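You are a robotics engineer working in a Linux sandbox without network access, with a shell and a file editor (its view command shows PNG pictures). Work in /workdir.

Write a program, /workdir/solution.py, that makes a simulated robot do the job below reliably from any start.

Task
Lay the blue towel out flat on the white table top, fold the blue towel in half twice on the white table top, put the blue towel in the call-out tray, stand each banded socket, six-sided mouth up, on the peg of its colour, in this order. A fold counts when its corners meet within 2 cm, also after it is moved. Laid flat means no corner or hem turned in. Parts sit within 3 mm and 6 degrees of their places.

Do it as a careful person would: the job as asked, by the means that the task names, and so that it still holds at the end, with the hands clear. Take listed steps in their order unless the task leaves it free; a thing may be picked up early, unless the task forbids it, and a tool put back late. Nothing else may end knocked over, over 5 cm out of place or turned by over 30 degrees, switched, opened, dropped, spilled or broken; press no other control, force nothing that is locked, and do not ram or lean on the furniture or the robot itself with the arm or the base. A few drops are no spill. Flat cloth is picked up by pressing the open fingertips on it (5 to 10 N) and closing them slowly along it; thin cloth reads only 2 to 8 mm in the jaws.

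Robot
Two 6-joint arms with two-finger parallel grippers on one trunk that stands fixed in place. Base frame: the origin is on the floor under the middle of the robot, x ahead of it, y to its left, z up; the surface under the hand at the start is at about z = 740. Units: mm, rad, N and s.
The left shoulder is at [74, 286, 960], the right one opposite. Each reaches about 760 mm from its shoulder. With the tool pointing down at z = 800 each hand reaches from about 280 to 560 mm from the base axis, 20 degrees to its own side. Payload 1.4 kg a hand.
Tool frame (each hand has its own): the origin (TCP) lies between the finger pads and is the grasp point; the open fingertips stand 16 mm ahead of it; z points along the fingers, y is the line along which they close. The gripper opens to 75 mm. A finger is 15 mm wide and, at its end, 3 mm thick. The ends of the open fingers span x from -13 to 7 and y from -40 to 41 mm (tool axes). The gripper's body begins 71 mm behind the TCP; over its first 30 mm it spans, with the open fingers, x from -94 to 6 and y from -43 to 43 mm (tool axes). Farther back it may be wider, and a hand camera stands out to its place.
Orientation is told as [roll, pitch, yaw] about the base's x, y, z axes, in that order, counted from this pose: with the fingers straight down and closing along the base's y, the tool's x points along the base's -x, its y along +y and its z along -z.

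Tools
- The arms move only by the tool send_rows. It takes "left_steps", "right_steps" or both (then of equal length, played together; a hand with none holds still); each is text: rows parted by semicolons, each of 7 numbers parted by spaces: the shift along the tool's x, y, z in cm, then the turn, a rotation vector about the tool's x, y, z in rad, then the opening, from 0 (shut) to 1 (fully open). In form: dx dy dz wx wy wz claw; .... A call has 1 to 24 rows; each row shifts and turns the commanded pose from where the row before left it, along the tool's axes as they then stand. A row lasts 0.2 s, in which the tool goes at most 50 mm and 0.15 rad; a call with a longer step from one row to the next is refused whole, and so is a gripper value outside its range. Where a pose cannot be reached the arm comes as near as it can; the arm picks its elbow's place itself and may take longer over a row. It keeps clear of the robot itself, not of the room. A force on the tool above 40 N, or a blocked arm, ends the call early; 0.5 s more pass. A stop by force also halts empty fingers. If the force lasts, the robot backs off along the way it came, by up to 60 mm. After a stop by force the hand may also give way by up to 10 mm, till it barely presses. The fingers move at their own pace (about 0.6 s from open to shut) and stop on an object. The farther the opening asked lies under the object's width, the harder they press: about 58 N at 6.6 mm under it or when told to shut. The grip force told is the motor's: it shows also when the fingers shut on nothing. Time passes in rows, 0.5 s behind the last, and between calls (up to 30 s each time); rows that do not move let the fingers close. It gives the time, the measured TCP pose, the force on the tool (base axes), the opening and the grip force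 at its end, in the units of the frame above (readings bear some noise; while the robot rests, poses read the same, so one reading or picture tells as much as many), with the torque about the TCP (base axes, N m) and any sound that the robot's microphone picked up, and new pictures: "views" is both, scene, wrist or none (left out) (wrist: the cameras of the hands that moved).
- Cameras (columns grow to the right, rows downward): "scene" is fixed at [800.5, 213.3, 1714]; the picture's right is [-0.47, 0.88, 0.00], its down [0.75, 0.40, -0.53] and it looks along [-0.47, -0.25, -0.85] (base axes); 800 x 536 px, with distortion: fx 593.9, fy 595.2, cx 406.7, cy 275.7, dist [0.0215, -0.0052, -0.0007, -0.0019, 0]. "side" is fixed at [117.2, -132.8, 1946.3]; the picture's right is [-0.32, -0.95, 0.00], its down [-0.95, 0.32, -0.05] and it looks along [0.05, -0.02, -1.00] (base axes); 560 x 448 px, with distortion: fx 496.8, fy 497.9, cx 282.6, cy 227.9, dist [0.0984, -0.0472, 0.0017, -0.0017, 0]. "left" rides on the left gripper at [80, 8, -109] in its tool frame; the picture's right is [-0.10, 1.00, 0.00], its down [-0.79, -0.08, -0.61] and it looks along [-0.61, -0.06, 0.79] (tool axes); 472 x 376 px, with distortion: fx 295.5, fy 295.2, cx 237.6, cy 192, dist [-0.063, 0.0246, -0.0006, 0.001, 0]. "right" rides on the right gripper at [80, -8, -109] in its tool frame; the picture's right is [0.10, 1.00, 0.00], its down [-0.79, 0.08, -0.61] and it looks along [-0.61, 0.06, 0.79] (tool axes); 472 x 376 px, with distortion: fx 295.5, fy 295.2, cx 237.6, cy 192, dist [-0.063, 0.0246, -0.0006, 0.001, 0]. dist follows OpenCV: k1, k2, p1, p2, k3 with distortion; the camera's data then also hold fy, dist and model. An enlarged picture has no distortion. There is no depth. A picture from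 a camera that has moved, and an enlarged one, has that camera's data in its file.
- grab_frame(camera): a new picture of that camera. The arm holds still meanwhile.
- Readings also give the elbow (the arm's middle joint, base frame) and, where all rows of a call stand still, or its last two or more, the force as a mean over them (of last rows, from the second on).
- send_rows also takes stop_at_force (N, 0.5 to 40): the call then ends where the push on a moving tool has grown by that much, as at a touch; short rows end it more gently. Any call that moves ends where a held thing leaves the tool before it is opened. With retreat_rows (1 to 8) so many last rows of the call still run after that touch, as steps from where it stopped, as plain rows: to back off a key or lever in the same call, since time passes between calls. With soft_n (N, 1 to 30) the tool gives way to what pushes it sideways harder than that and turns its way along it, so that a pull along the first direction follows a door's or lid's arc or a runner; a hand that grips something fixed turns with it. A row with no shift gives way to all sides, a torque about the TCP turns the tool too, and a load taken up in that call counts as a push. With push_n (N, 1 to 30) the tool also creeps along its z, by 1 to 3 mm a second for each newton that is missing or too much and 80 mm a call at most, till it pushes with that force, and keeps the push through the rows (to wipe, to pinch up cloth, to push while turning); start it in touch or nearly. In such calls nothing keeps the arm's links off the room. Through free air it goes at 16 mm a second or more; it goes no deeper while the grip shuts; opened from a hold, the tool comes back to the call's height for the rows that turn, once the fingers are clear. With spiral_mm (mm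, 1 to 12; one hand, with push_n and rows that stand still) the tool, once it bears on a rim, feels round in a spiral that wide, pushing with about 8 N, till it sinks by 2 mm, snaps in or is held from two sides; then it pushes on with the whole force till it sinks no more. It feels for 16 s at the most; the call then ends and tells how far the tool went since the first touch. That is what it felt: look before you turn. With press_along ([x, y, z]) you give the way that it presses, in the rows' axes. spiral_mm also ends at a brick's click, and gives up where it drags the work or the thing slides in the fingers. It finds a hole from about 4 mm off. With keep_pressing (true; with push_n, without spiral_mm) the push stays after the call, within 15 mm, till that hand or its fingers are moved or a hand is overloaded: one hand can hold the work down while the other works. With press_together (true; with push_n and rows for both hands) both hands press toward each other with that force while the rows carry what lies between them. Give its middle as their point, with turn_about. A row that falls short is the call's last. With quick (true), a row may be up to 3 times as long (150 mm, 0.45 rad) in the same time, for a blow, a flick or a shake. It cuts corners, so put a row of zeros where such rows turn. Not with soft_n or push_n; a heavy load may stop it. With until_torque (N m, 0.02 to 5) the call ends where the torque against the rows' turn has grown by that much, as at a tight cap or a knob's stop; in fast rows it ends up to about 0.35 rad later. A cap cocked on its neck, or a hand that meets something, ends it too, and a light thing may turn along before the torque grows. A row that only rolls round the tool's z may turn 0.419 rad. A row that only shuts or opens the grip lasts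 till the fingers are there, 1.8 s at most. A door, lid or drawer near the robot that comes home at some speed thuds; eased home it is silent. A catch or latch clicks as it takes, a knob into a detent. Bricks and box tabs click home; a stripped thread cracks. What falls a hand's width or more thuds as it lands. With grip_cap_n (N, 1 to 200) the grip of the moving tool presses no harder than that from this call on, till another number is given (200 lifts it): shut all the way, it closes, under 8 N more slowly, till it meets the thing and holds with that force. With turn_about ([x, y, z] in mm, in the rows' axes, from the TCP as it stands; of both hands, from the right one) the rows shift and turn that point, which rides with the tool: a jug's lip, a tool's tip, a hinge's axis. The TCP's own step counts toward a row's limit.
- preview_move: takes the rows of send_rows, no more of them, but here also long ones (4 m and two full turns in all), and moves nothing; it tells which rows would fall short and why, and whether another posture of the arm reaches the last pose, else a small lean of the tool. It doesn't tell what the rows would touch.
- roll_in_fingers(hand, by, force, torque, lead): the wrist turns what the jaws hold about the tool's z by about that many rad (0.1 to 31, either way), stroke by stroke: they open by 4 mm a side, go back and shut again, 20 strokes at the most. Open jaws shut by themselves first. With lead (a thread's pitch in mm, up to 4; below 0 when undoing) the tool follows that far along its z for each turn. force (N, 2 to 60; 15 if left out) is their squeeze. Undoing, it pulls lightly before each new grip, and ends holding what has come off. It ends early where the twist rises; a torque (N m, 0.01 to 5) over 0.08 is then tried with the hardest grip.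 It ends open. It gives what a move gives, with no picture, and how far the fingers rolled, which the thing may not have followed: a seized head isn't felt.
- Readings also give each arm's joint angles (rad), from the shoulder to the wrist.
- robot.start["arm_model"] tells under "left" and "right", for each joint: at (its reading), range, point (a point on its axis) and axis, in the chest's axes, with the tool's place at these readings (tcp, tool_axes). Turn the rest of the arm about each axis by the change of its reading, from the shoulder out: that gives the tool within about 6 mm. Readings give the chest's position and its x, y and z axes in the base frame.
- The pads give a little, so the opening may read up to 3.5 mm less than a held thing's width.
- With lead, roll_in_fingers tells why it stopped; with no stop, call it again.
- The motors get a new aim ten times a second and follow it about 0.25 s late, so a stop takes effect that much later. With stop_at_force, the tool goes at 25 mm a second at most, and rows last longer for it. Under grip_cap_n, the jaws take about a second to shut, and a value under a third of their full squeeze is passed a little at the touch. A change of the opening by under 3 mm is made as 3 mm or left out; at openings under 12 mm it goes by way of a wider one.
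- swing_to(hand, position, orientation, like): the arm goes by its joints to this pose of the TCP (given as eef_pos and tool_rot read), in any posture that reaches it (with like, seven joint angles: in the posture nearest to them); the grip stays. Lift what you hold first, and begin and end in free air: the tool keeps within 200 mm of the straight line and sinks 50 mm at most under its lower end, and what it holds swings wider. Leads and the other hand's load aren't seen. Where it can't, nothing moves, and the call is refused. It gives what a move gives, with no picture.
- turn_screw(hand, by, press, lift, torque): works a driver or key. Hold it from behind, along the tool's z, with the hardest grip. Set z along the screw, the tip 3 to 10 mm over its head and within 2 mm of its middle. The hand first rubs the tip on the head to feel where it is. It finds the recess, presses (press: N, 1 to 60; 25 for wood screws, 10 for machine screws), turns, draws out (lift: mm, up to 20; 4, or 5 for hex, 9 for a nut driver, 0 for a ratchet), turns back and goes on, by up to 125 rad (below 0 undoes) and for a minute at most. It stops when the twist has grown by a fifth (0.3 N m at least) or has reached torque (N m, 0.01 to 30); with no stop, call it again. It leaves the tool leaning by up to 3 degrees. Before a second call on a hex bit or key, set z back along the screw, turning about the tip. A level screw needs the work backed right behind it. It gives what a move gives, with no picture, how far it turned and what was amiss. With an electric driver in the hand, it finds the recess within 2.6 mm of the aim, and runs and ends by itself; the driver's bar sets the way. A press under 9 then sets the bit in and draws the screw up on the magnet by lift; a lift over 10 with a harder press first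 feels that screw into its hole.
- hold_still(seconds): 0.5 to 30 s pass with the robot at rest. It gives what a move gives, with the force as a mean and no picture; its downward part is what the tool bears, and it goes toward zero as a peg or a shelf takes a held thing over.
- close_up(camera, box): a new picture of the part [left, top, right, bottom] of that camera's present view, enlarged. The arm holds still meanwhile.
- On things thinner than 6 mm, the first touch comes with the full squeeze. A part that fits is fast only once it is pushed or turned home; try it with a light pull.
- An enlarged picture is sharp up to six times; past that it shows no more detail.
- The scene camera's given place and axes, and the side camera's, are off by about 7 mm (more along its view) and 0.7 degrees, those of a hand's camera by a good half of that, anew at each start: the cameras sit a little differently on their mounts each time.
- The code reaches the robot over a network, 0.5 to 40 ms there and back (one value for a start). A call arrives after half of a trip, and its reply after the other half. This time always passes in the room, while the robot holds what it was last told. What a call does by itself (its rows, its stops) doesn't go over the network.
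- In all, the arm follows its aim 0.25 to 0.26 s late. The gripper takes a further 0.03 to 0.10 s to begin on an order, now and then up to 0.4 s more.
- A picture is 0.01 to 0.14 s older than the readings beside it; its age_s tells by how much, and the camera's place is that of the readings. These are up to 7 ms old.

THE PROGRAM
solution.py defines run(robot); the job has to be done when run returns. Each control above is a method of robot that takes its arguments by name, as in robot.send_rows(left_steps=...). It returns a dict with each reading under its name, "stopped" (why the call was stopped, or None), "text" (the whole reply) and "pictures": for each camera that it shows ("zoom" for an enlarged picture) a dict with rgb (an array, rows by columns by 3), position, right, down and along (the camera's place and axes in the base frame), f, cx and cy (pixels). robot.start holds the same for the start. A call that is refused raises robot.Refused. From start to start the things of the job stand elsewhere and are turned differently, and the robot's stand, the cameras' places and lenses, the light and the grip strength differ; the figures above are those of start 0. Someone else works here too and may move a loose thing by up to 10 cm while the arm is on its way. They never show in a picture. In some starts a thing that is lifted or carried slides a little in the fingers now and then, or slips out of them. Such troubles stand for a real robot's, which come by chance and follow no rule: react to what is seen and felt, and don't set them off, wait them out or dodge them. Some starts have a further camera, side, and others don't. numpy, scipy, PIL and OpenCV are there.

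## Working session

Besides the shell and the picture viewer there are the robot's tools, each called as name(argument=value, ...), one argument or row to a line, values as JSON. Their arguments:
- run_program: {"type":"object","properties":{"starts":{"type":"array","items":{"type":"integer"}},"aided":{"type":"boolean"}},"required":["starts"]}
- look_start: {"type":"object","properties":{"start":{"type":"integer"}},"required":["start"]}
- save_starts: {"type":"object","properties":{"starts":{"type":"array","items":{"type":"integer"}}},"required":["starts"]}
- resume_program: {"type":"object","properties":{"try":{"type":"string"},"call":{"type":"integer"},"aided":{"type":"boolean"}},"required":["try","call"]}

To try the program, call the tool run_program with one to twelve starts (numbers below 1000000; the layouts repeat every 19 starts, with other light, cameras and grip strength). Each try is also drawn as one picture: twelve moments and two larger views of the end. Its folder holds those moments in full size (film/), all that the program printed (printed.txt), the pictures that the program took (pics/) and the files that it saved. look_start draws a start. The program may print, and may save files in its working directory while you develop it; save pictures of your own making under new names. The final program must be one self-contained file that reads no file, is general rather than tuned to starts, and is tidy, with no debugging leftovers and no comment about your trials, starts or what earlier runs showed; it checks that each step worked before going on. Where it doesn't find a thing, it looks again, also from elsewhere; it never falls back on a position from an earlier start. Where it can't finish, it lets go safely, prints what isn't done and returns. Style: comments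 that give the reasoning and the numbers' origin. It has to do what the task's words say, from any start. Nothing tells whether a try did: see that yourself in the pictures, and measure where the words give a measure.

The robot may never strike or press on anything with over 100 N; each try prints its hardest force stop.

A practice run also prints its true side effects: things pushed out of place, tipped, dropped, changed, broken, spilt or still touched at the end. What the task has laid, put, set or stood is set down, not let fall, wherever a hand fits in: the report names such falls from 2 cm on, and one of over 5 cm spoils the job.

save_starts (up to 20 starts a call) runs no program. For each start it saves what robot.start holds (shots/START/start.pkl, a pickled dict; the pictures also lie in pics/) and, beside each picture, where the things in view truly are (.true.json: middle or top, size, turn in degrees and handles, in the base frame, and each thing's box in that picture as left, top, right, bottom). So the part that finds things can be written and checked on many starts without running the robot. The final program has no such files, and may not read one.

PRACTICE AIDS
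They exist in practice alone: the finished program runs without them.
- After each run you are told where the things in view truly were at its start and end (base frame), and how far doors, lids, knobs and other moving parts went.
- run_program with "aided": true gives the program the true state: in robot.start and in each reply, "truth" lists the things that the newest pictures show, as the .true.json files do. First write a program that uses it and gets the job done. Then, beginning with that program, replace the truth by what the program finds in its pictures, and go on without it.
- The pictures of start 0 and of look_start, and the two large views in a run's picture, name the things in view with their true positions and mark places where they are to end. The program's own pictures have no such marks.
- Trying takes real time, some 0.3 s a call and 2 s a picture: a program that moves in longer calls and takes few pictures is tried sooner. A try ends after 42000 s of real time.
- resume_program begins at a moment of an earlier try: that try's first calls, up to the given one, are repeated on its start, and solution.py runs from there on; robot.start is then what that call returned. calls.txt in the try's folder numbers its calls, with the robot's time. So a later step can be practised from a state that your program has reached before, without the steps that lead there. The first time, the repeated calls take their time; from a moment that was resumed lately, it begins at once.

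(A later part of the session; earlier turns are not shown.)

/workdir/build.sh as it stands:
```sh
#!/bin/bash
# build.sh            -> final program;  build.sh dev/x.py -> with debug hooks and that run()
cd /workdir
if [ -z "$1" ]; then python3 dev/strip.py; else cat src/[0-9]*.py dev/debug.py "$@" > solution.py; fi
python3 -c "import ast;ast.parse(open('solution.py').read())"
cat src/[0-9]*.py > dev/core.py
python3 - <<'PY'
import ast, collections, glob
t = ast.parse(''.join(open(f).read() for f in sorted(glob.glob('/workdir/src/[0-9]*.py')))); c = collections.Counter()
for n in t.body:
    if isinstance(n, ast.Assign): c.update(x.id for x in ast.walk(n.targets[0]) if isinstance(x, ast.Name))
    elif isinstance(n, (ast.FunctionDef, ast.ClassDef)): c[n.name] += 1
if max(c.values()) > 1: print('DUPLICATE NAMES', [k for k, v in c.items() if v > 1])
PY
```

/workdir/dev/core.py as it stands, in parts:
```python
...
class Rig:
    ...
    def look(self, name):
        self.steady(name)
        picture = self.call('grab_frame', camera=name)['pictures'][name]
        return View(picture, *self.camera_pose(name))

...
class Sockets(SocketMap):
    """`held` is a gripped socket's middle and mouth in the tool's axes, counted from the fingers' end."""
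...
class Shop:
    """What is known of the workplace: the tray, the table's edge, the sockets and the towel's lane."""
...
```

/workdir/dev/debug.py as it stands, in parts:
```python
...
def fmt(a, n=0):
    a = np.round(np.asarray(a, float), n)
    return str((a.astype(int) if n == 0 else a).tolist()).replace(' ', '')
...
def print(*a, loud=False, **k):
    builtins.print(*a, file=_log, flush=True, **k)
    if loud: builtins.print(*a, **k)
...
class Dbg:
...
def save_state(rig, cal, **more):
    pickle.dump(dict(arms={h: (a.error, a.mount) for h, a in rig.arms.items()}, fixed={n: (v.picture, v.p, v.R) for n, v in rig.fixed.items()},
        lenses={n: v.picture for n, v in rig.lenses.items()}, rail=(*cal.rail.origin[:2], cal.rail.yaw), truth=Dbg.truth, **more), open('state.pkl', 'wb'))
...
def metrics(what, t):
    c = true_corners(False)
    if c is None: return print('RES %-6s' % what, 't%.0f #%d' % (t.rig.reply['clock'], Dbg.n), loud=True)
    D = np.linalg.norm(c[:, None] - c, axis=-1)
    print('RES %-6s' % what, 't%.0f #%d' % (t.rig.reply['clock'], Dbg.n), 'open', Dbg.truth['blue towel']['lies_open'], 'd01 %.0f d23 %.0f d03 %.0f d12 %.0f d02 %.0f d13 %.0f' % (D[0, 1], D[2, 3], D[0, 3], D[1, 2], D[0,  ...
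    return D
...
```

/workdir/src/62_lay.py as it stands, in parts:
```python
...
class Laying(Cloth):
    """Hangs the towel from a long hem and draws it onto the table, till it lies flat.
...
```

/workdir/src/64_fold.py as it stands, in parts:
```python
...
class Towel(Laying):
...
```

```bash
cd /workdir; cat src/80_job.py src/62_lay.py
```

```text
# ----------------------------------------------------------------------------------------------
# The job
# ----------------------------------------------------------------------------------------------

TIME_LIMIT = 6000.0  # s; four times what the job usually takes


class Shop:
    """What is known of the workplace: the tray, the table's edge, the sockets and the towel's lane."""

    def __init__(self, rig, calibration):
        self.rig, self.rail = rig, calibration.rail
        self.edge = TableEdge(self.rail, [fitted for name, _, fitted, _ in calibration.sightings if name in HANDS]
                              + [self.rail.seen_from(view) for view in rig.fixed.values()])
        self.sockets = {}
        self.lane = None
        self.bay_filling = 0.0
        rig.ground = self.ground

    def gap(self, points, but=None):
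        """Distance on the table to the tray or the nearest socket's side."""
        gaps = [self.rail.tray_gap(points)] + [dist(points, place) - 14 for k, place in self.sockets.items() if k != but]
        return np.min(gaps, 0)

    def ground(self, points):
        """Height of what stands near the points."""
        heights = [np.where(self.rail.tray_gap(points) < 25, RAIL_Z + PEG_HEIGHT - 1, TABLE_Z)]
        heights += [np.where(dist(points, place) < 39, place[2] + HALF_LENGTH + 1, TABLE_Z) for place in self.sockets.values()]
        return np.max(heights, 0)

    def out_of_time(self, share=1.0):
        return self.rig.reply['clock'] > share * TIME_LIMIT

    def follow_tray(self):
        """Checks in the fixed cameras whether the tray has been moved, and notes its new place if so."""
        rail, fits = self.rail, []
        for name in self.rig.fixed:
            view = self.rig.look_at(name, rail.place([(x, y, 0) for x in (-140, 120) for y in (-260, 260)]))
            score, found = search_rail(view, rail.origin, 120, rail.yaw + np.radians(np.arange(-30, 31, 3)))
            fit, shift, turn = Sight(view, found.origin).fit_rail(found, found.origin, 200)
            log('tray', name, '%.2f %.2f' % (score, fit), fmt(found.origin + shift - rail.origin, 1), '%.3f' % (found.yaw + turn - rail.yaw))
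            if score > 0.2 and fit > 0.2:
                fits.append((fit, Rail(*(found.origin + shift)[:2], found.yaw + turn)))
        if fits and all(dist(found.place(PEGS), rail.place(PEGS)).max() > 6 for _, found in fits):
            self.rail = max(fits, key=lambda fit: fit[0])[1]

    def into_bay(self):
        """The bay's long axis, pointing away from the lane."""
        return self.rail.R[:, 1] * np.sign(self.rail.R[:, 1] @ (self.rail.origin - self.lane.place(0, TOWEL_LONG / 2)))

    def free_for_fingers(self, points):
        in_bay = (np.abs(self.rail.local(points) - BAY_CENTRE)[..., :2] < BAY_HALF - 15).all(-1)
        return in_bay | (self.gap(points) > 20) & (self.edge.depth(points) > 8) & (chest_gap(at_height(points, 800)) > 10)

    def bed(self, points):
        """Height of what a thing at the points rests on: the table, the rail, or the bay's floor and what is in it."""
        on_rail = self.rail.local(points)[..., 0] < BAY_CENTRE[0] - BAY_HALF[0]
        return np.where(self.rail.tray_gap(points) > 0, TABLE_Z, np.where(on_rail, RAIL_Z, TABLE_Z + 4 + self.bay_filling))


def clear_lane(shop, sockets):
    """Chooses the towel's lane, and moves aside the sockets that the towel would sweep over."""
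    sockets.survey(range(9))
    shop.lane = lane = Lane(shop.rail, shop.edge, shop.sockets.values())
    corners = [lane.place(out, side) for out in (0, lane.depth - 30) for side in (0, TOWEL_DIAGONAL)]
    corners.append(shop.rail.place(BAY_CENTRE) - BAY_HALF[1] * shop.into_bay())
    swept = cv2.convexHull(np.float32(np.vstack([Cloth(shop).survey()[0].rim, corners])[:, :2]))
    sockets.clear(lambda place, margin: -cv2.pointPolygonTest(swept, (float(place[0]), float(place[1])), True) < SOCKET_BERTH + margin)


def let_go_safely(rig):
    """Lowers whatever is still held till it rests, and takes the hands away."""
    for hand in HANDS:
        if rig.jaws[hand] == 0 and rig.opening(hand) > 0.7:
            rig.go(hand, at_height(rig.tip(hand), min(rig.tip(hand)[2], CARRY_Z + HALF_LENGTH)), speed=100)
            rig.set_jaws(hand, [0] * 20, push_n=2.0, press_along=(rig.axes(hand).T @ -UP).tolist())
            rig.set_jaws(hand, [PINCH_OPENING] * 3)
    rig.park()


def run(robot):
    rig = Rig(robot)
    undone = 'the towel is not folded in the tray, and the sockets are not on their pegs'
    try:
        calibration = Calibration(rig)
        calibration.run()
        shop = Shop(rig, calibration)
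        sockets = Sockets(shop)
        clear_lane(shop, sockets)
        Towel(shop).fold_into_tray()
        undone, shop.bay_filling = 'not all sockets are on their pegs', 10.0
        missing = sockets.stand_all()
        print('Not done: no socket stands on the peg for ' + ', '.join(missing) if missing else 'The job is done.')
    except (GiveUp, robot.Refused) as reason:
        print('Not done: %s (%s).' % (undone, reason))
    let_go_safely(rig)


# ----------------------------------------------------------------------------------------------
# Laying the towel out flat
# ----------------------------------------------------------------------------------------------

BITE = 18.0      # how far over its tip a hanging corner is taken
JAMMED = 8.0     # the jaws read no more than this on thin cloth (task)
TIP_Z = 1030.0   # just over the shoulders, where level fingers reach freely
HANG_Z = 1500.0  # from here the longest hang ends at TIP_Z
GRIP_INSET = 19.0  # from a side hem to the middle of the pinch
LONGEST_HEM_SPAN = TOWEL_LONG - 4  # hands that stand farther apart hold a diagonal
CURLED, TURNED_IN = 8.0, 12.5  # by how much a corner falls short of the hems' crossing; the least that folds over is 15 mm
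SLACK = np.array([13.0, 10.0, 13.0, 10.0])  # by how much the flat towel's sides may be short; a hem that is turned in takes 15 mm or more
DROP = TOWEL_SHORT - HELD  # how far the towel hangs under a pinched long hem


class Laying(Cloth):
    """Hangs the towel from a long hem and draws it onto the table, till it lies flat.

    What hung lowest comes to lie cleanly. So the towel is first drawn outward, which leaves
    clean corners on the near side, and then by those toward the robot.
    """

    def __init__(self, shop):
        super().__init__(shop)
        self.known_corner, self.missed_corners, self.turns = None, [], 0
        self.random = np.random.default_rng(0)  # varies the choice of corner, so that a failure is not repeated

    def lay_out(self, anew):
        """Returns the flat towel's outline. With `anew`, it is not left as it lies even if that is flat."""
        lane, tries, last = self.lane, 0, None
        patience, least_slack, pressed = 3, np.inf, np.inf  # pressed: how blunt the corners were when they were last opened
        while not self.shop.out_of_time(0.7):  # the rest of the time is for folding and for the sockets
            outlines = self.survey()
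            outline, area = outlines[0], outlines[0].area / TOWEL_AREA
            box, short_by, blunt = self.flaws(outline)
            keep, anew = not anew and self.right_side_up(outline), False
            log('flat? short by %s area %.3f blunt %s turn %s' % (fmt(short_by), area, fmt(blunt), not keep))
            if keep and self.is_flat(outline, TURNED_IN if pressed < np.inf else CURLED):
                return outline
            if area > 0.86 and short_by.max() < 58 and blunt.max() < 28:
                patience, least_slack = patience - (short_by.sum() > least_slack - 4), min(short_by.sum(), least_slack)
                if patience > 0 and (short_by >= SLACK).any():
                    self.spread_ridge(outlines, (short_by - SLACK).argmax(), short_by.max())
                    continue
                # This is also done before the towel is turned over, since a corner that curls up now would then be tucked under.
                if CURLED <= blunt.max() < pressed - 3:
                    for k in np.flatnonzero(blunt >= CURLED):
                        self.open_corner(outline, box[k], unit(unit(box[k] - box[k - 1]) + unit(box[k] - box[k - 3])))
                    pressed = blunt.max()
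                    continue
                self.turns += 1
            ends = [outline.extreme(-lane.out + way * lane.side) for way in (-1, 1)]
            open_enough = (area > 0.55 and dist(*ends) > 0.72 * TOWEL_LONG
                           or last == 'outward' and area > 0.45 and dist(*ends) > 0.88 * TOWEL_LONG)
            grips = [self.plan_pinch(outline, hand, end, heading(ends[1] - ends[0])) for hand, end in zip(HANDS, ends)] \
                if open_enough and tries < 3 else [None]
            if all(grips):
                log('near hem', fmt(ends), '%.0f' % dist(*ends), last)
                span = self.pinch_corners({hand: grip[1:] for hand, grip in zip(HANDS, grips)}) \
                    and self.hang(DROP + 70, taut=abs(dist(*ends) - TOWEL_LONG) < 8)
                whole_hem = span and abs(span + 2 * GRIP_INSET - TOWEL_LONG) < 25
                tries += 0.3 if whole_hem else 1
                inward = whole_hem and last == 'outward'
            else:
                tries, inward = 0, False
                span = self.take_any_corner(outlines) and self.take_lowest_corner() and self.take_long_hem()
            last, patience, least_slack, pressed = 'inward' if inward else 'outward', 3, np.inf, np.inf
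            log('LAY', last, span)
            if not (span and (self.lay_inward(span) if inward else self.lay_outward(span))):
                last = None
                self.put_down()
        raise GiveUp('the towel would not lie flat')

    def right_side_up(self, outline):
        """Whether the near left corner, which ends on top of the packet, can be trusted not to curl.

        The towel's weave makes one diagonal 5 to 25 mm shorter, and that one's corners curl once they have been creased.
        Laying the towel anew turns it over, but also creases it. So the demand sinks with each turn.
        """
        box, _, blunt = self.flaws(outline)
        own, other = (np.ptp(outline.rim @ unit(box[k + 2] - box[k])) for k in (0, 1))
        log('diagonals %.1f' % (own - other))
        return own - other > 5 or own - other > -2 - 1.5 * self.turns and blunt[0] < 3.5 + self.turns / 4 or self.shop.out_of_time(0.55)

    def flaws(self, outline):
        """The corners from the near left on, how short the sides are and how blunt the corners.
        A hem turned in makes a side short, a corner turned in leaves it blunt."""
        box = outline.rectangle(self.lane.side)
        return box, np.tile([TOWEL_LONG, TOWEL_SHORT], 2) - dist(box, np.roll(box, -1, 0)), dist(box[:, None], outline.rim).min(1)

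    def is_flat(self, outline, bluntest=TURNED_IN):
        _, short_by, blunt = self.flaws(outline)
        return outline.area > 0.975 * TOWEL_AREA and -18 < short_by.min() and (short_by < SLACK).all() and blunt.max() < bluntest

    def stroking_hand(self, points, headings):
        """The hand and the axes that follow the points on the table most uprightly, with the jaws closing along
        one of the headings, best the middle one. None if there are none."""
        choices = [(abs(lean) + abs(closing - np.median(headings)) / 2, hand, aim(yaw, lean)) for hand in HANDS for closing in headings
                   for yaw in (closing - np.pi / 2, closing + np.pi / 2)
                   for lean in [self.rig.least_lean(hand, [*points, points[0] + 100 * UP], yaw)] if lean is not None]
        return min(choices, key=lambda choice: choice[0])[1:] if choices and self.shop.free_for_fingers(np.array(points)).all() else None

    def open_corner(self, outline, corner, outward):
        """A corner that was creased stands up or lies over, and is stiffer than the towel's hold on the table.
        So one fingertip pins the towel while the other, a little higher, pushes the corner open and then presses it down."""
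        rig, opening, last = self.rig, 42.0, corner - 9 * outward  # a corner that lies over reaches 35 mm in
        grip = self.stroking_hand([last - opening * outward, last - opening / 2 * outward], heading(outward) + np.arange(-0.6, 0.7, 0.3))
        if grip is None:
            return
        hand, R = grip
        way = R[:, 1] * np.sign(R[:, 1] @ outward)
        exact = self.aim_at(outline, {hand: (last - opening * way, trailing(R, way, -0.13))}, 100)
        if exact and self.touch_down(exact, 0.0, PINCH_FORCE):
            self.slide_jaws([hand], opening, PINCH_FORCE, lambda before, after: np.r_[(after - before) * (way + 0.13 * UP) / 2, 0, 0, 0])
            snap(self, 'opened')
            rig.go(hand, rig.tip(hand) + 2 * UP, trailing(R, way, 0.1), speed=SLOW)
            rig.set_jaws(hand, [opening] * 10, **self.pressing([hand], PINCH_FORCE))
            snap(self, 'pressing')
            rig.shift(hand, 50 * UP, speed=120)
        log('pressed corner', hand, fmt(corner), fmt(way, 2), bool(exact))
        self.park([hand])

    def spread_ridge(self, outlines, side, slack):
        """A pinch can leave a ridge that is stiffer than the towel's hold on the table, so that no wiping opens it.
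        The fingertips stand astride it at the side that it shortens, and part; the one on the larger piece stays at rest."""
        lane, outline, opening = self.lane, outlines[0], np.clip(FULL_OPENING - slack - 8, 44, 55)
        hems = [other.rectangle(self.lane.side)[[side, side - 3]] for other in outlines]
        shares = np.linspace(0, 1, 300)
        share = shares[sum(other.roughness(a + shares[:, None] * (b - a)) for other, (a, b) in zip(outlines, hems)).argmax()]
        a, b = hems[0]
        way = unit(b - a) * np.sign(share - 0.5)
        spot = outline.pinch_spot(a + share * (b - a), aim(heading(way) + np.pi / 2), opening, 4, lambda points: np.ones(len(points), bool))
        grip = None if spot is None else self.stroking_hand([spot, spot + 0.7 * (FULL_OPENING - opening) * way], [heading(way)])
        log('SPREAD', side, '%.0f at %.2f' % (slack, share), fmt(spot), grip and grip[0])
        if grip is None:  # too near the chest
            room = lane.depth + 5 - ((outline.rim - lane.origin) @ lane.out).max()
            return self.draw(outline, outline.middle + 100 * lane.out, min(room, 55) * lane.out)
        exact = self.aim_at(outline, {grip[0]: (spot, grip[1])}, 100)
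        if exact and self.touch_down(exact, opening, PINCH_FORCE):
            snap(self, 'astride')
            # Half of the jaws' stroke would keep that finger at rest, but the soft arm falls short of what it is told.
            self.slide_jaws(list(exact), FULL_OPENING, PINCH_FORCE, lambda before, after: np.r_[0.7 * (after - before) * way, 0, 0, 0])
            snap(self, 'spread')
            self.rig.shift(grip[0], 50 * UP, speed=120)

    def draw(self, outline, spot, way):
        """Draws the open towel along with the shut fingertips, by a spot near its leading hem."""
        grip = self.stroking_hand([spot, spot + way], heading(self.lane.side) + np.arange(-1.5, 1.6, 0.5))
        exact = grip and self.aim_at(outline, {grip[0]: (spot, grip[1])}, 120)
        log('DRAW OUT', fmt(way), grip and grip[0], bool(exact))
        if exact and self.touch_down(exact, 0.0, WIPE_FORCE):
            step = np.r_[self.rig.axes(grip[0]).T @ way / 12 / 10, 0, 0, 0, 0]
            self.rig.send({grip[0]: [step] * 12}, **self.pressing(exact, WIPE_FORCE))
            self.rig.shift(grip[0], 50 * UP, speed=120)

    def likely_corners(self, outlines):
        """The first outline's corners. One that lies on the table is in the same place in all views."""
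        corners = outlines[0].corners()
        for other in outlines[1:]:
            seconds = other.corners()
            for corner in corners:
                same = [c.trust for c in seconds if dist(c.point, corner.point) < 12]
                corner.trust = (corner.trust + max(same, default=0.0)) / 2
        return corners

    def take_any_corner(self, outlines):
        """The right hand pinches what looks most like a corner; the nearer it is, the longer the towel hangs.
        Smooth cloth is preferred, as a pinch through folds keeps the towel bunched.

        What it cannot reach, the left hand takes, so as to put it down in the lane.
        """
        outline, corners = outlines[0], self.likely_corners(outlines)
        for hand in ('right', 'left'):
            choices = []
            for corner in corners:
                grip = self.plan_pinch(outline, hand, corner.point, heading(corner.point - outline.middle) + np.pi / 2)
                if grip:
                    known = self.known_corner is not None and dist(corner.point, self.known_corner) < 65
                    missed = sum(dist(corner.point, point) < 25 for point in self.missed_corners)
                    rough = min(outline.sharpest_line(grip[2], reach=45, inset=7, percent=97), 0.05)
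                    worth = corner.trust + 0.3 * known - missed - 12 * rough + dist(corner.point, outline.middle) / 600 - grip[0] / 200
                    choices.append((worth + self.random.uniform(0, 0.2), corner.point, grip[1:]))
            if choices:
                _, point, grip = max(choices, key=lambda choice: choice[0])
                taken = self.pinch_corners({hand: grip})
                self.known_corner, self.missed_corners = None, [] if taken else self.missed_corners + [point]
                return taken and hand == 'right'
        return False

    def hanging_place(self):
        """A spot over the lane that is far enough from both shoulders for level fingers."""
        spots = np.array([self.lane.place(out, side) for out in range(100, 300, 20) for side in range(0, 400, 20)])
        cost = (np.abs(dist(spots, SHOULDER['left']) - 590) + 2 * np.maximum(320 - dist(spots, SHOULDER['right']), 0)
                + 2 * np.maximum(dist(spots, SHOULDER['right']) - 400, 0) + np.maximum(150 - self.shop.gap(spots), 0))
        return spots[cost.argmin()]

    def take_lowest_corner(self):
        """Wherever the towel hangs from, its lowest point is a corner. The left hand takes that in the air."""
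        rig, place = self.rig, self.hanging_place()
        facing = heading(place - SHOULDER['right'])
        clear = 200 if self.lane.gap(rig.tip('right')) < 30 else LONGEST_HANG
        if not self.carry({'right': [rig.within_reach('right', at_height(rig.tip('right'), TABLE_Z + clear), rig.axes('right')),
                                     (at_height(place, max(1200, TABLE_Z + clear)), aim(facing, 1.1)), (at_height(place, HANG_Z), aim(facing, 1.95))]}, speed=200):
            return False
        yaw, lowest = heading(place - SHOULDER['left']), at_height(place, TIP_Z)
        for twist in (0.7, -0.7, 0.35, 0):
            rig.jaws['left'] = FULL_OPENING
            held, views = rig.tip('right'), []
            for turn, back in ((0, 220), (-0.6, 190), (0.5, 190), (0, 90)):
                lean = 1.5 if back > 100 else 1.6 + max(lowest[2] - 1020, 0) / 550
                R = aim(yaw + (-0.1 if turn > 0 else turn), lean)  # facing it from the right, the wrist would meet the post
                rig.move({'left': rig.way_to('left', lowest - back * aim(yaw + turn, lean)[:, 2], R)}, speed=240, rest=1)
                views.append(rig.look('left'))
                if turn >= 0:
                    lowest = lowest_point(views, held, lambda view, points: rig.clear_of_fingers('left', view, points))
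                if not self.holds('right'):
                    return False
                too_high = 200 if lowest is None else min(lowest[2] - TIP_Z, 200)
                if too_high > 90 and held[2] > HANG_Z - 30:  # a short hang is lowered to the left hand
                    self.carry({'right': [(held - too_high * UP, rig.axes('right'))]}, speed=150)
                    lowest = at_height(place, TIP_Z)
                    break
                if lowest is None:
                    return False
            else:
                log('lowest', fmt(lowest)); true_corners()
                rig.go('left', lowest + BITE * UP + 26 * R[:, 2], R, speed=100, rest=1)
                rig.set_jaws('left', [50, 25, 0, 0, 0])
                if self.holds('left') and rig.opening('left') < JAMMED:
                    return True
                # A corner that shows its face meets the jaws with its hems, and jams or springs out. So the towel is turned.
                rig.set_jaws('left', [FULL_OPENING] * 3)
                rig.shift('left', -160 * R[:, 2], speed=120)
                self.carry({'right': [(rig.tip('right'), aim(facing + twist, 1.95))]})
        return False

    def take_long_hem(self):
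        """The left hand keeps its corner while the right one moves to the other end of its long hem.

        Held by a diagonal, the towel lies down as two triangles. The long hem must be the upper
        one's, since what lies on a hem stays draped over it when it is lifted; laying the towel
        outward instead puts the other triangle on top. Returns the hands' span.
        """
        rig, lane = self.rig, self.lane
        span = self.hang(DROP + 100)
        for _ in range(3):
            # Under a diagonal the side corners hang 170 to 250 mm deep.
            if not (span and self.carry(self.hem_poses(span, [(lane.depth, 290), (lane.depth, 255), (lane.depth - 150, 170), (60, 30), (40, 20)]), speed=130)):
                return None
            self.middle = lane.place(TOWEL_SHORT / 2, span / 2)
            outline, corner = self.free_hem_end(rig.tip('right'))
            if corner is None and outline.area > 0.65 * TOWEL_AREA:  # it was the hem already
                return self.hang(DROP + 130)
            if corner is None and span > 330:
                if not (self.carry(self.hem_poses(span, [(60, 200), (15, 290)]), speed=170)
                        and self.carry(self.hem_poses(span, [(15, 255), (170, 165), (300, 30), (320, 20)],
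                                                      [(15, 255), (110, 190), (150, 110), (150, 100)]), speed=130)):
                    return None
                released = rig.tip('right')
                self.let_go(['right'])
                self.park(['right'])
                outline, corner = self.free_hem_end(released)
            else:
                self.let_go(['right'])
            grip = corner is not None and self.plan_pinch(outline, 'right', corner, heading(corner - rig.tip('left')))
            if not (grip and self.pinch_corners({'right': grip[1:]})):
                break
            span = self.hang(DROP + 130)
            if not span or span < LONGEST_HEM_SPAN:
                return span
        else:
            return None
        # The kept corner is a true one. Hung from that next time, the towel comes down by a diagonal.
        if self.carry({'left': rig.carry_poses('left', [lane.place(70, 0, 2 * SET_DOWN)], heading(lane.side))}, speed=100):
            self.known_corner = rig.tip('left')
            self.let_go(['left'])
        return None

    def free_hem_end(self, other):
        """An outline and a corner in it, away from the `other` one, from which a long hem runs uncovered to the left hand."""
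        held = self.rig.tip('left')
        outlines = self.survey(park=False)
        choices = [(outline.hem_evidence(corner.point, held), corner.trust, outline, corner.point)
                   for outline in outlines for corner in outline.corners()
                   if 0.75 < np.linalg.norm(corner.point - held) / TOWEL_LONG < 1.03 and dist(corner.point, other) > 150]
        log('hem ends', ' '.join('%s %.2f %.2f' % (fmt(c[3]), c[0], c[1]) for c in choices))
        choices = [choice for choice in choices if choice[0] > 0.5 and not choice[2].runs_under(choice[3], held)]
        return max(choices, key=lambda choice: choice[0] + choice[1] / 2)[2:] if choices else (outlines[0], None)

    def hang(self, up, taut=False):
        """Lifts the towel between the hands and pulls it taut. Returns their span, or None if it slipped."""
        rig = self.rig
        span = np.linalg.norm(rig.tip('right') - rig.tip('left')) - (0 if taut else 10)
        ends = self.hem_poses(span, [(150, up)])
        rise = max(TABLE_Z + 190 - min(rig.tip(hand)[2] for hand in HANDS), 0)
        if not self.carry({hand: [rig.within_reach(hand, rig.tip(hand) + rise * UP, rig.axes(hand))] + ends[hand] for hand in HANDS}, speed=170):
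            return None
        if not all(rig.reached(hand, ends[hand][0][0]) for hand in HANDS) and not self.carry(ends):
            return None
        span = span if taut else self.stretch()
        log('span', span); rig.look('scene'); true_corners()
        return span

    def stretch(self):
        """The right hand creeps away till the cloth is taut. The push is told beyond the joints'
        friction, which would set off a stop by force at once."""
        rig, span = self.rig, 0.0
        while all(map(self.holds, HANDS)):
            line = rig.tip('right') - rig.tip('left')
            if np.linalg.norm(line) < span + 12 or np.linalg.norm(line) > TOWEL_DIAGONAL:
                return np.linalg.norm(line) - 12  # this much the pull has stretched it
            span = np.linalg.norm(line)
            rig.set_jaws('right', [0] * 12, push_n=4.0, press_along=(rig.axes('right').T @ unit(line)).tolist())
        return None

    def lay_outward(self, span):
        """The lower hem meets the table on a gentle slope, which turns it backward wherever it hangs
        between 170 and 260 mm deep. How the held hem lands does not matter."""
        last = min(self.lane.depth - 40, 290)
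        if not self.carry(self.hem_poses(span, [(10, 310), (10, 265), (145, 170), (last, 75), (last - 40, 20)]), speed=130):
            return False
        self.let_go(HANDS)
        self.middle = self.lane.place(TOWEL_SHORT / 2, span / 2)
        return True

    def lay_inward(self, span):
        """Draws the towel toward the robot. The hem hangs over the pinch's ridge like a flap; sinking
        a little backward at the end turns it forward, under the leading fingertips."""
        first = self.lane.depth
        last = max(first - 290, 90)  # the near hem ends 90 mm nearer than this
        touch = first - last - 190  # the rest of the way lays the hanging length down
        way = [(first, DROP + 40), (first, DROP + 18), (first - touch, DROP - 30), (last + 40, 62), (last, 50)]
        if not self.carry(self.hem_poses(span, way), speed=130):
            return False
        snap(self, 'over')
        down = self.hem_poses(span, [(last + 15, SET_DOWN)])
        for hand, [(tip, R)] in down.items():  # the leading fingertip goes a little lower, so that it surely draws the hem
            lean = self.rig.least_lean(hand, [tip, tip - 50 * self.lane.out], yaw_of(R))
            down[hand] = [(tip, R if lean is None else trailing(aim(yaw_of(R), lean), -self.lane.out, 0.07))]
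        if not self.carry(down, speed=SLOW):
            return False
        snap(self, 'down')
        # The fingertips press on the cloth and open, the trailing ones at rest; then they wipe the ridge flat.
        opening = PINCH_OPENING + 8
        self.rig.set_jaws(HANDS, [0] * 8, **self.pressing(HANDS, WIPE_FORCE + 0.5))
        self.wipe([(opening / 16, 0, opening * k / 8) for k in range(1, 9)] + [(5, 1.5, opening)] * 8)
        self.middle = self.lane.place(TOWEL_SHORT / 2, span / 2)
        return True
```

```bash
cd /workdir; cat > dev/p56.py <<'EOF'
_run = run
_T = Towel.__init__
def _dT(self, shop):
    save_state(shop.rig, Dbg.cal, edge=vars(shop.edge), lane=vars(shop.lane), sockets=shop.sockets); print('towel begins at', Dbg.n, 't%.0f' % shop.rig.reply['clock'], 'lane', fmt(shop.lane.origin), fmt(shop.lane.out, 2), shop.lane.depth)
    Dbg.verbose = True; Dbg.shop = shop; _T(self, shop)
Towel.__init__ = _dT
_L = Laying.lay_out
def _dL(self, anew):
    o = _L(self, anew); metrics('flat', self); return o
Laying.lay_out = _dL
STOP_AT = 1700
Shop.out_of_time = lambda self, share=1.0: share > 0.6 and self.rig.reply['clock'] > STOP_AT
_S = Sockets.stand_all
Sockets.stand_all = lambda self: _S(self) if self.rig.reply['clock'] < 1000 else []
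@guarded
def run(robot):
    _run(robot); Dbg.rig.look('scene')
    print('RES end t%.0f' % Dbg.rig.reply['clock'], 'wall %.0f' % (time.time() - Dbg.t0), loud=True)
EOF
./build.sh dev/p56.py; cd dev; python3 smoke.py; cat ../src/64_fold.py; grep -h "RES" ../runs/130_*/printed.txt | grep -i "end" | head -20
```

```text
undefined ['a', 'b', 'k', 'way', 'x', 'xs', 'y', 'ys', 'z', 'zs']
attrs []
reached first call


# ----------------------------------------------------------------------------------------------
# Planning the folds and the way into the tray
# ----------------------------------------------------------------------------------------------

PACKET_LONG, PACKET_WIDE = TOWEL_LONG / 2, TOWEL_SHORT / 2
# Outlines of a well-folded towel, as measured: folded once, folded twice, and lying in the bay, 4 mm nearer to the cameras.
STRIP, PACKET, PACKET_IN_BAY = (434.0, 145.0), (217.0, 151.0), (222.0, 152.0)
END_INSET = 22.0  # from the short hems to the pinches of the first fold
HALF_DROP = (TOWEL_SHORT - PINCH_OPENING) / 2  # how far the halves hang under these pinches
CREASE_GRIP, CREASE_OPENING = (25.0, 7.5), 45.0  # for the second fold: from the short hem and from the first crease
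# The second fold's half circle: degrees, height, tilt, and what is added to the radius. It starts slack, so that the
# cloth buckles and is not dragged. It ends high, as the whole weight of the upper half would draw the lower one along.
PAGE_TURN = ((20, 60, 0.0, -8), (35, 60, 0.2, -8), (50, 50, 0.4, -8), *((angle, 45, 0.4, 0) for angle in range(65, 141, 15)),
             (155, 55, 0.4, 0), (169, 55, 0.4, -1), (174.5, 35, 0.4, -2), (177.5, 15, 0.4, -2))
SPINE_OPENING, SPINE_DEEP = 36.0, 13.0  # from some 20 mm on, the inner finger pleats the top layer and draws it off the others
TRAILER = 110.0  # from the grip on the spine to the middle of what drags on the table
SCOOP_LEANS = (0.0, 0.1, -0.1, 0.2, -0.2, 0.3, -0.3, 0.4, -0.4, 0.5, 0.6)


def scoop_axes(yaw, lean, facing, layers, opening):
    """Tilted so that the outer fingertip runs on the table while the inner one bears on the layers."""
    return trailing(aim(yaw, lean), facing, layers / max(opening, 11.5))


class Bed:
    """Where the folded towel lies: from the first crease's left end, `along` that crease and `out` to the hems."""

    def __init__(self, corner, along, length=TOWEL_LONG):
        self.corner, self.along, self.out, self.length = at_height(corner, TABLE_Z), along, np.cross(UP, along), length

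    def place(self, along, out, up=0.0):
        return self.corner + along * self.along + out * self.out + up * UP


class FoldPlans:
    """The hands' ways for a bed. Each plan comes with its strain: about the radians by which the arms'
    reach keeps the hands off their best poses, and infinity where there is no way."""

    def __init__(self, shop):
        self.shop, self.rig = shop, shop.rig

    def best_bed(self):
        """The bed on which all three steps strain least. Swinging the hanging towel round would shift its halves."""
        shop, choices = self.shop, []
        for out, side, turn in product(range(45, 130, 15), range(-160, 50, 20), (-0.15, 0, 0.15)):
            bed = Bed(shop.lane.place(out, side), rot(turn * UP) @ shop.lane.side)
            corner = np.array([toward(angle) for angle in np.radians(np.arange(30, 151, 10))]) * np.hypot(PACKET_LONG + 10, PACKET_WIDE)
            swept = np.array([bed.place(along, out) for along in np.linspace(-10, TOWEL_LONG + 10, 9) for out in (-5, 60, 120, 190)]
                             + [bed.place(PACKET_LONG + along, out) for along, out, _ in corner])
            if shop.gap(swept).min() > 15 and shop.edge.depth(swept).min() > 10:
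                choices.append((self.first_fold(bed)[0] + abs(turn) + abs(side) / 1000, bed))
        best = (np.inf, None)
        for strain, bed in sorted(choices, key=lambda choice: choice[0]):
            strain += self.page_turn(Bed(bed.place(0, -12), bed.along))[0] if strain < best[0] else 0  # the crease may land this much nearer
            strain += self.into_tray(Bed(bed.place(PACKET_LONG, 0), bed.along))[0] if strain < best[0] else 0
            best = min(best, (strain, bed), key=lambda choice: choice[0])
        if best[1] is None:
            raise GiveUp('there is no place on the table where the hands can fold the towel')
        log('bed', '%.2f' % best[0], fmt(best[1].corner), '%.0f' % np.degrees(heading(best[1].along)))
        return best[1]

    def first_fold(self, bed, leans=(0.4, 0.2)):
        """Strain and poses that lower the hanging halves and draw them toward the robot, crease first.

        The fingers trail where the arm needs that for its reach.
        """
        paths, strain = {}, 0.0
        for hand, along, lean in zip(HANDS, (END_INSET, TOWEL_LONG - END_INSET), leans):
            paths[hand], R = [], aim(heading(bed.along), lean)
            for out, up in ((190, HALF_DROP + 37), (186, HALF_DROP + 12), (136, HALF_DROP - 16), (36, 24), (16, SET_DOWN + 2)):
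                tip = bed.place(along, out, up)
                trail = next((t for t in np.arange(0, 0.9, 0.1) if self.rig.room(hand, tip, trailing(R, -bed.out, t)) > 0.05), None)
                if trail is None:
                    return np.inf, None
                paths[hand].append((tip, trailing(R, -bed.out, trail)))
                strain += trail / 6
        return strain, paths

    @staticmethod
    def half_circle(bed, lean):
        """Poses that lead the crease's left end round its middle to the right end. The fingers lean only at the start."""
        poses = []
        for angle, up, tilt, more in PAGE_TURN:
            spoke = rot(-np.radians(angle) * UP) @ -bed.along
            tip = bed.place(bed.length / 2, 0, up) + (bed.length / 2 - CREASE_GRIP[0] + more) * spoke
            poses.append((tip, trailing(aim(heading(spoke), lean * max(1 - angle / 140, 0)), np.cross(spoke, UP), tilt)))
        return poses

    def page_turn(self, bed):
        """Strain, and the right hand's lean at the crease's left end."""
        for lean in SCOOP_LEANS:
            scoop = [(bed.place(*CREASE_GRIP, up), scoop_axes(heading(-bed.along), lean, -bed.out, 3, CREASE_OPENING)) for up in (0, 30, 60, 100)]
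            if all(self.rig.room('right', *pose) > 0.08 for pose in scoop + self.half_circle(bed, lean)):
                return 2 * abs(lean), lean
        return np.inf, None

    def drag_way(self, packet):
        """The fingers' way with the spine, from the packet's left end over the tray's near rim into the bay.

        The packet follows like a trailer. Lists the fingers' place and the packet's heading.
        """
        forward, step = self.shop.into_bay(), 10.0
        # The way keeps to the left, the first crease's side, so that the loose corners stay off the bay's wall.
        wall = at_height(self.shop.rail.place(BAY_CENTRE) - BAY_HALF[1] * forward + 8 * np.cross(UP, forward), TABLE_Z)
        tip, course = packet.place(SPINE_DEEP + 15, PACKET_WIDE / 2), heading(-packet.along)
        tail, way, last = tip + TRAILER * packet.along, [], PACKET_LONG - SPINE_DEEP + 20
        while (tip - wall) @ forward < last and len(way) < 150:
            ahead = wall + ((tip - wall) @ forward + 70) * forward
            course += np.clip(wrap(heading(ahead - tip) - course), -step / 80, step / 80)
            tip = tip + step * toward(course)
            tail = tip - TRAILER * unit(tip - tail)
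            # The rim is 28 mm high, and the spine droops beside the fingers.
            up = np.interp((tip - wall) @ forward, [-110, -45, 20, 90, last - 20, last], [28, 48, 56, 52, 42, 26])
            way.append((tip + up * UP, heading(tip - tail)))
        return way[::-1][::4][::-1]

    def into_tray(self, packet):
        """Strain, hand, spot and yaw and lean for the scoop, and poses into the bay."""
        rig, shop, way, best = self.rig, self.shop, self.drag_way(packet), (np.inf, None, None, None)
        tails = np.array([tip - TRAILER * toward(course) for tip, course in way])
        crossing = np.abs(shop.rail.tray_gap(tails) - 60).argmin()
        strain = 2 * abs(wrap(way[crossing][1] - heading(shop.into_bay()))) + sum(dist(tails, place).min() < 115 for place in shop.sockets.values())
        spot, facing = packet.place(SPINE_DEEP - SPINE_OPENING / 2, PACKET_WIDE / 2), -packet.along
        for hand, turn in product(HANDS, (-np.pi / 2, np.pi / 2)):
            yaw = heading(facing) + turn
            for lean in SCOOP_LEANS:
                first, last = (scoop_axes(yaw, lean, facing, 4, opening) for opening in (SPINE_OPENING, 0))
                if min(rig.room(hand, spot, first), rig.room(hand, spot + 120 * UP, first), rig.room(hand, spot - 45 * facing, last)) > 0.06:
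                    steps = [self.drawing(hand, tip, course, turn) for tip, course in way]
                    best = min(best, (strain + 2 * abs(lean) + max(off for off, _ in steps), hand, (spot, yaw, lean), [pose for _, pose in steps]),
                               key=lambda choice: choice[0])
                    break
        return best

    def drawing(self, hand, tip, course, turn):
        """Strain and pose of a hand that draws the packet. It leans outward and lags in its turn as its reach needs."""
        tipping = np.cross(unit(at_height(tip - SHOULDER[hand], 0)), UP)
        for lean, lag in sorted(product(np.arange(0, 1.25, 0.1), np.arange(-0.6, 0.61, 0.15)), key=lambda off: np.abs(off).sum()):
            R = rot(tipping * lean) @ trailing(aim(course + turn + lag), toward(course), 0.3)
            if self.rig.room(hand, tip, R, 0) > 0.05:
                return lean + abs(lag), (tip, R)
        return np.inf, None


# ----------------------------------------------------------------------------------------------
# Folding the towel and putting it in the tray
# ----------------------------------------------------------------------------------------------

class Towel(Laying):
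    def __init__(self, shop):
        super().__init__(shop)
        self.plans = FoldPlans(shop)
        self.along = shop.lane.side  # the way that the towel's long hems run
        self.strip, self.retries = STRIP, 0

    def fold_into_tray(self):
        """Takes the towel from state to state. A step that has left it as it lay is tried again;
        if that does not help, or if a step has spoilt it, it is laid out anew."""
        steps = self.fold_lengthwise, self.fold_across, self.put_in_tray
        states = (self.is_flat,
                  lambda outline: self.is_folded(outline, self.strip),
                  lambda outline: self.is_folded(outline, PACKET, loose_corner=8.5),
                  self.is_in_tray)
        outline, done = self.lay_out(False), 0
        while done < len(steps):
            made = steps[done](outline)
            self.put_down()
            outline = self.survey()[0]
            log('STEP', done, made); fold_data(self, done + made)
            if made and states[done + 1](outline):
                done, self.retries = done + 1, 0
            elif self.retries < 2 and states[done](outline):
                self.retries += 1
            else:
                outline, done, self.retries = self.lay_out(True), 0, 0

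    def fold_lengthwise(self, outline):
        """Both hands pinch the towel along its middle and lift it: the ridge becomes the crease,
        and the halves hang corner to corner. Then it is laid on the table again."""
        rig, bed = self.rig, self.plans.best_bed()
        box = outline.rectangle(self.lane.side)
        ends = np.array([box[0] + box[3], box[1] + box[2]]) / 2
        along = unit(ends[1] - ends[0])
        self.strip = np.maximum(STRIP, [dist(*ends), 0])  # a mosaic can show the towel a little too long
        spots = ends + np.outer([END_INSET, -END_INSET], along)
        # A hand keeps one lean all the way, so as not to wring the crease.
        leans = [[lean for lean in np.arange(0, 0.81, 0.05) if all(rig.room(hand, spot + up * UP, aim(heading(along), lean)) > 0.06 for up in (0, 90))]
                 for hand, spot in zip(HANDS, spots)]
        strain, leans = min(((self.plans.first_fold(bed, pair)[0] + sum(pair), pair) for pair in product(*leans)), default=(np.inf, None))
        log('fold1', strain, leans)
        if leans is None or leans[0] > 0.57 and not self.retries:  # leaning more, the left hand bends the crease's end
            ways = np.outer((50, 35, 20), unit(at_height(SHOULDER['left'] - spots[0], 0)))
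            self.draw(outline, ends[0] + 45 * along, next((way for way in ways if self.shop.gap(outline.rim + way).min() > 8), ways[-1]))
            return False
        grips = self.aim_at(outline, {hand: (spot, aim(heading(along), lean)) for hand, spot, lean in zip(HANDS, spots, leans)}, 100)
        if not (grips and self.close_on(grips)):
            return False
        if not self.carry({hand: [(at_height(rig.tip(hand), CLOTH_Z + HALF_DROP + 40), rig.axes(hand))] for hand in HANDS}, speed=100):
            return False
        spare = dist(*spots) - (TOWEL_LONG - 2 * END_INSET)
        paths = self.plans.first_fold(bed, leans)[1]
        paths['right'] = [(tip + spare * bed.along, R) for tip, R in paths['right']]
        if not self.carry(paths, speed=100):
            return False
        self.let_go(HANDS, -bed.out)
        self.middle, self.along = bed.place(TOWEL_LONG / 2, PACKET_WIDE / 2), bed.along
        return True

    def bed_of(self, outline):
        """Set by the far corners, so that a fold across the bed's middle brings these together."""
        box = outline.rectangle(self.along)
        along = unit(box[2] - box[3])
        return Bed(box[0], along, (box[2] + box[3] - 2 * box[0]) @ along)

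    def scoop(self, hand, spot, yaw, lean, facing, layers, opening):
        """Takes all layers at a folded edge: the inner finger pins them while the outer one runs under them
        from the bare table. The hand follows by half of the jaws' stroke, which keeps the inner finger at rest."""
        def motion(a, b):
            before, after = (scoop_axes(yaw, lean, facing, layers, gap) for gap in (a, b))
            return np.r_[(b - a) / 2 * facing, rotvec(after @ before.T)]

        return self.close_on({hand: (spot, scoop_axes(yaw, lean, facing, layers, opening))}, opening, 7.5, 2.0 * layers, motion=motion)

    def fold_across(self, outline):
        """The right hand scoops up the crease at the left end, and turns that half over like a page.

        The crease is stiff and leads the rest of the half round with it, so the layers stay as they lie.
        The hand's own camera first finds both of the crease's ends.
        """
        seen = self.bed_of(outline)
        lean, ends = self.plans.page_turn(seen)[1], []
        log('fold2', fmt(seen.corner), '%.0f' % np.degrees(heading(seen.along)), lean, '%.0f' % seen.length)
        if lean is None:
            return False
        for along, R in ((seen.length - CREASE_GRIP[0], trailing(aim(heading(seen.along)), -seen.out, 0.2)),
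                         (CREASE_GRIP[0], scoop_axes(heading(-seen.along), lean, -seen.out, 3, CREASE_OPENING))):
            exact = self.aim_at(outline, {'right': (seen.place(along, CREASE_GRIP[1]), R)}, 120)
            if exact is None:
                return False
            ends.append(exact['right'][0])
        along = unit(ends[0] - ends[1])
        bed = Bed(Bed(ends[1], along).place(*np.negative(CREASE_GRIP)), along, dist(*ends) + 2 * CREASE_GRIP[0])
        if not self.scoop('right', ends[1], heading(-along), lean, -bed.out, 3, CREASE_OPENING):
            return False
        snap(self, 'scooped', seen)
        poses = self.plans.half_circle(bed, lean)
        if not (self.carry({'right': poses[:-2]}, speed=80) and self.carry({'right': poses[-2:]}, speed=SLOW)):
            return False
        snap(self, 'turned')
        self.let_go(['right'], -bed.out, 34.0)
        self.middle, self.along = bed.place(1.5 * PACKET_LONG, PACKET_WIDE / 2), bed.along
        return True

    def put_in_tray(self, outline):
        """Scoops up the packet's spine and draws it over the rim. The rest stays flat, so the layers keep their places."""
        rig = self.rig
        self.shop.follow_tray()
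        packet, forward = self.bed_of(outline), self.shop.into_bay()
        _, hand, grip, poses = self.plans.into_tray(packet)
        log('into tray', hand, '%.2f' % _, grip and grip[2])
        if hand is None:
            return False
        spot, yaw, lean = grip
        spot = spot + 3 * self.retries * packet.along  # a spine that got away is taken deeper
        exact = self.aim_at(outline, {hand: (spot, scoop_axes(yaw, lean, -packet.along, 4, SPINE_OPENING))}, 120)
        if not (exact and self.scoop(hand, exact[hand][0], yaw, lean, -packet.along, 4, SPINE_OPENING)):
            return False
        snap(self, 'scooped')
        if not self.carry({hand: poses}, speed=80):
            return False
        snap(self, 'dragged')
        R = rig.axes(hand)
        ahead = 25 * R[:, 1] * np.sign(R[:, 1] @ forward)
        rig.jaws[hand] = 50.0  # the outer finger makes way for the spine to unroll, and must not sink in doing so
        rig.shift(hand, at_height(ahead, abs(ahead[2])), speed=SLOW, rest=2)
        rig.shift(hand, 20 * UP - 50 * R[:, 2], speed=SLOW)
        self.middle, self.along = poses[-1][0] - 70 * forward, -forward
        return True

    def is_folded(self, outline, size, loose_corner=16.0, behind_rim=False):
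        """Layers that miss each other by the task's 20 mm make a side 10 mm too long or, if they are turned against
        each other, leave the loose corners 9 mm blunt. A corner that is turned in leaves the outline blunter still,
        or shows as a line on the layers under it.

        A mosaic's scale is unsure by 2 %, and its pictures are taken from so low that the tray's rim can hide a part.
        """
        box = outline.rectangle(self.along)
        over = dist(box, np.roll(box, -1, 0)) - np.tile(size, 2)
        blunt = dist(box[:, None], outline.rim).min(1)
        log('folded? over', fmt(over), 'blunt', fmt(blunt), 'area %.3f' % (outline.area / np.prod(size)), 'line %.3f' % outline.sharpest_line(box[2]))
        most = 12.0 if self.by_mosaic else 8.5
        whole = behind_rim and self.by_mosaic or over.min() > -most and blunt.max() < 16 and blunt[2] < loose_corner
        return whole and over.max() < most and outline.area < 1.07 * np.prod(size) and outline.sharpest_line(box[2]) < 0.033

    def is_in_tray(self, outline):
        self.shop.follow_tray()
        rail = self.shop.rail
        beyond = (np.abs(rail.local(outline.rim) - BAY_CENTRE)[:, :2] - BAY_HALF).max()
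        log('beyond the bay %.0f' % beyond)
        return self.is_folded(outline, PACKET_IN_BAY, behind_rim=True) and beyond < 8grep: ../runs/130_*/printed.txt: No such file or directory
```

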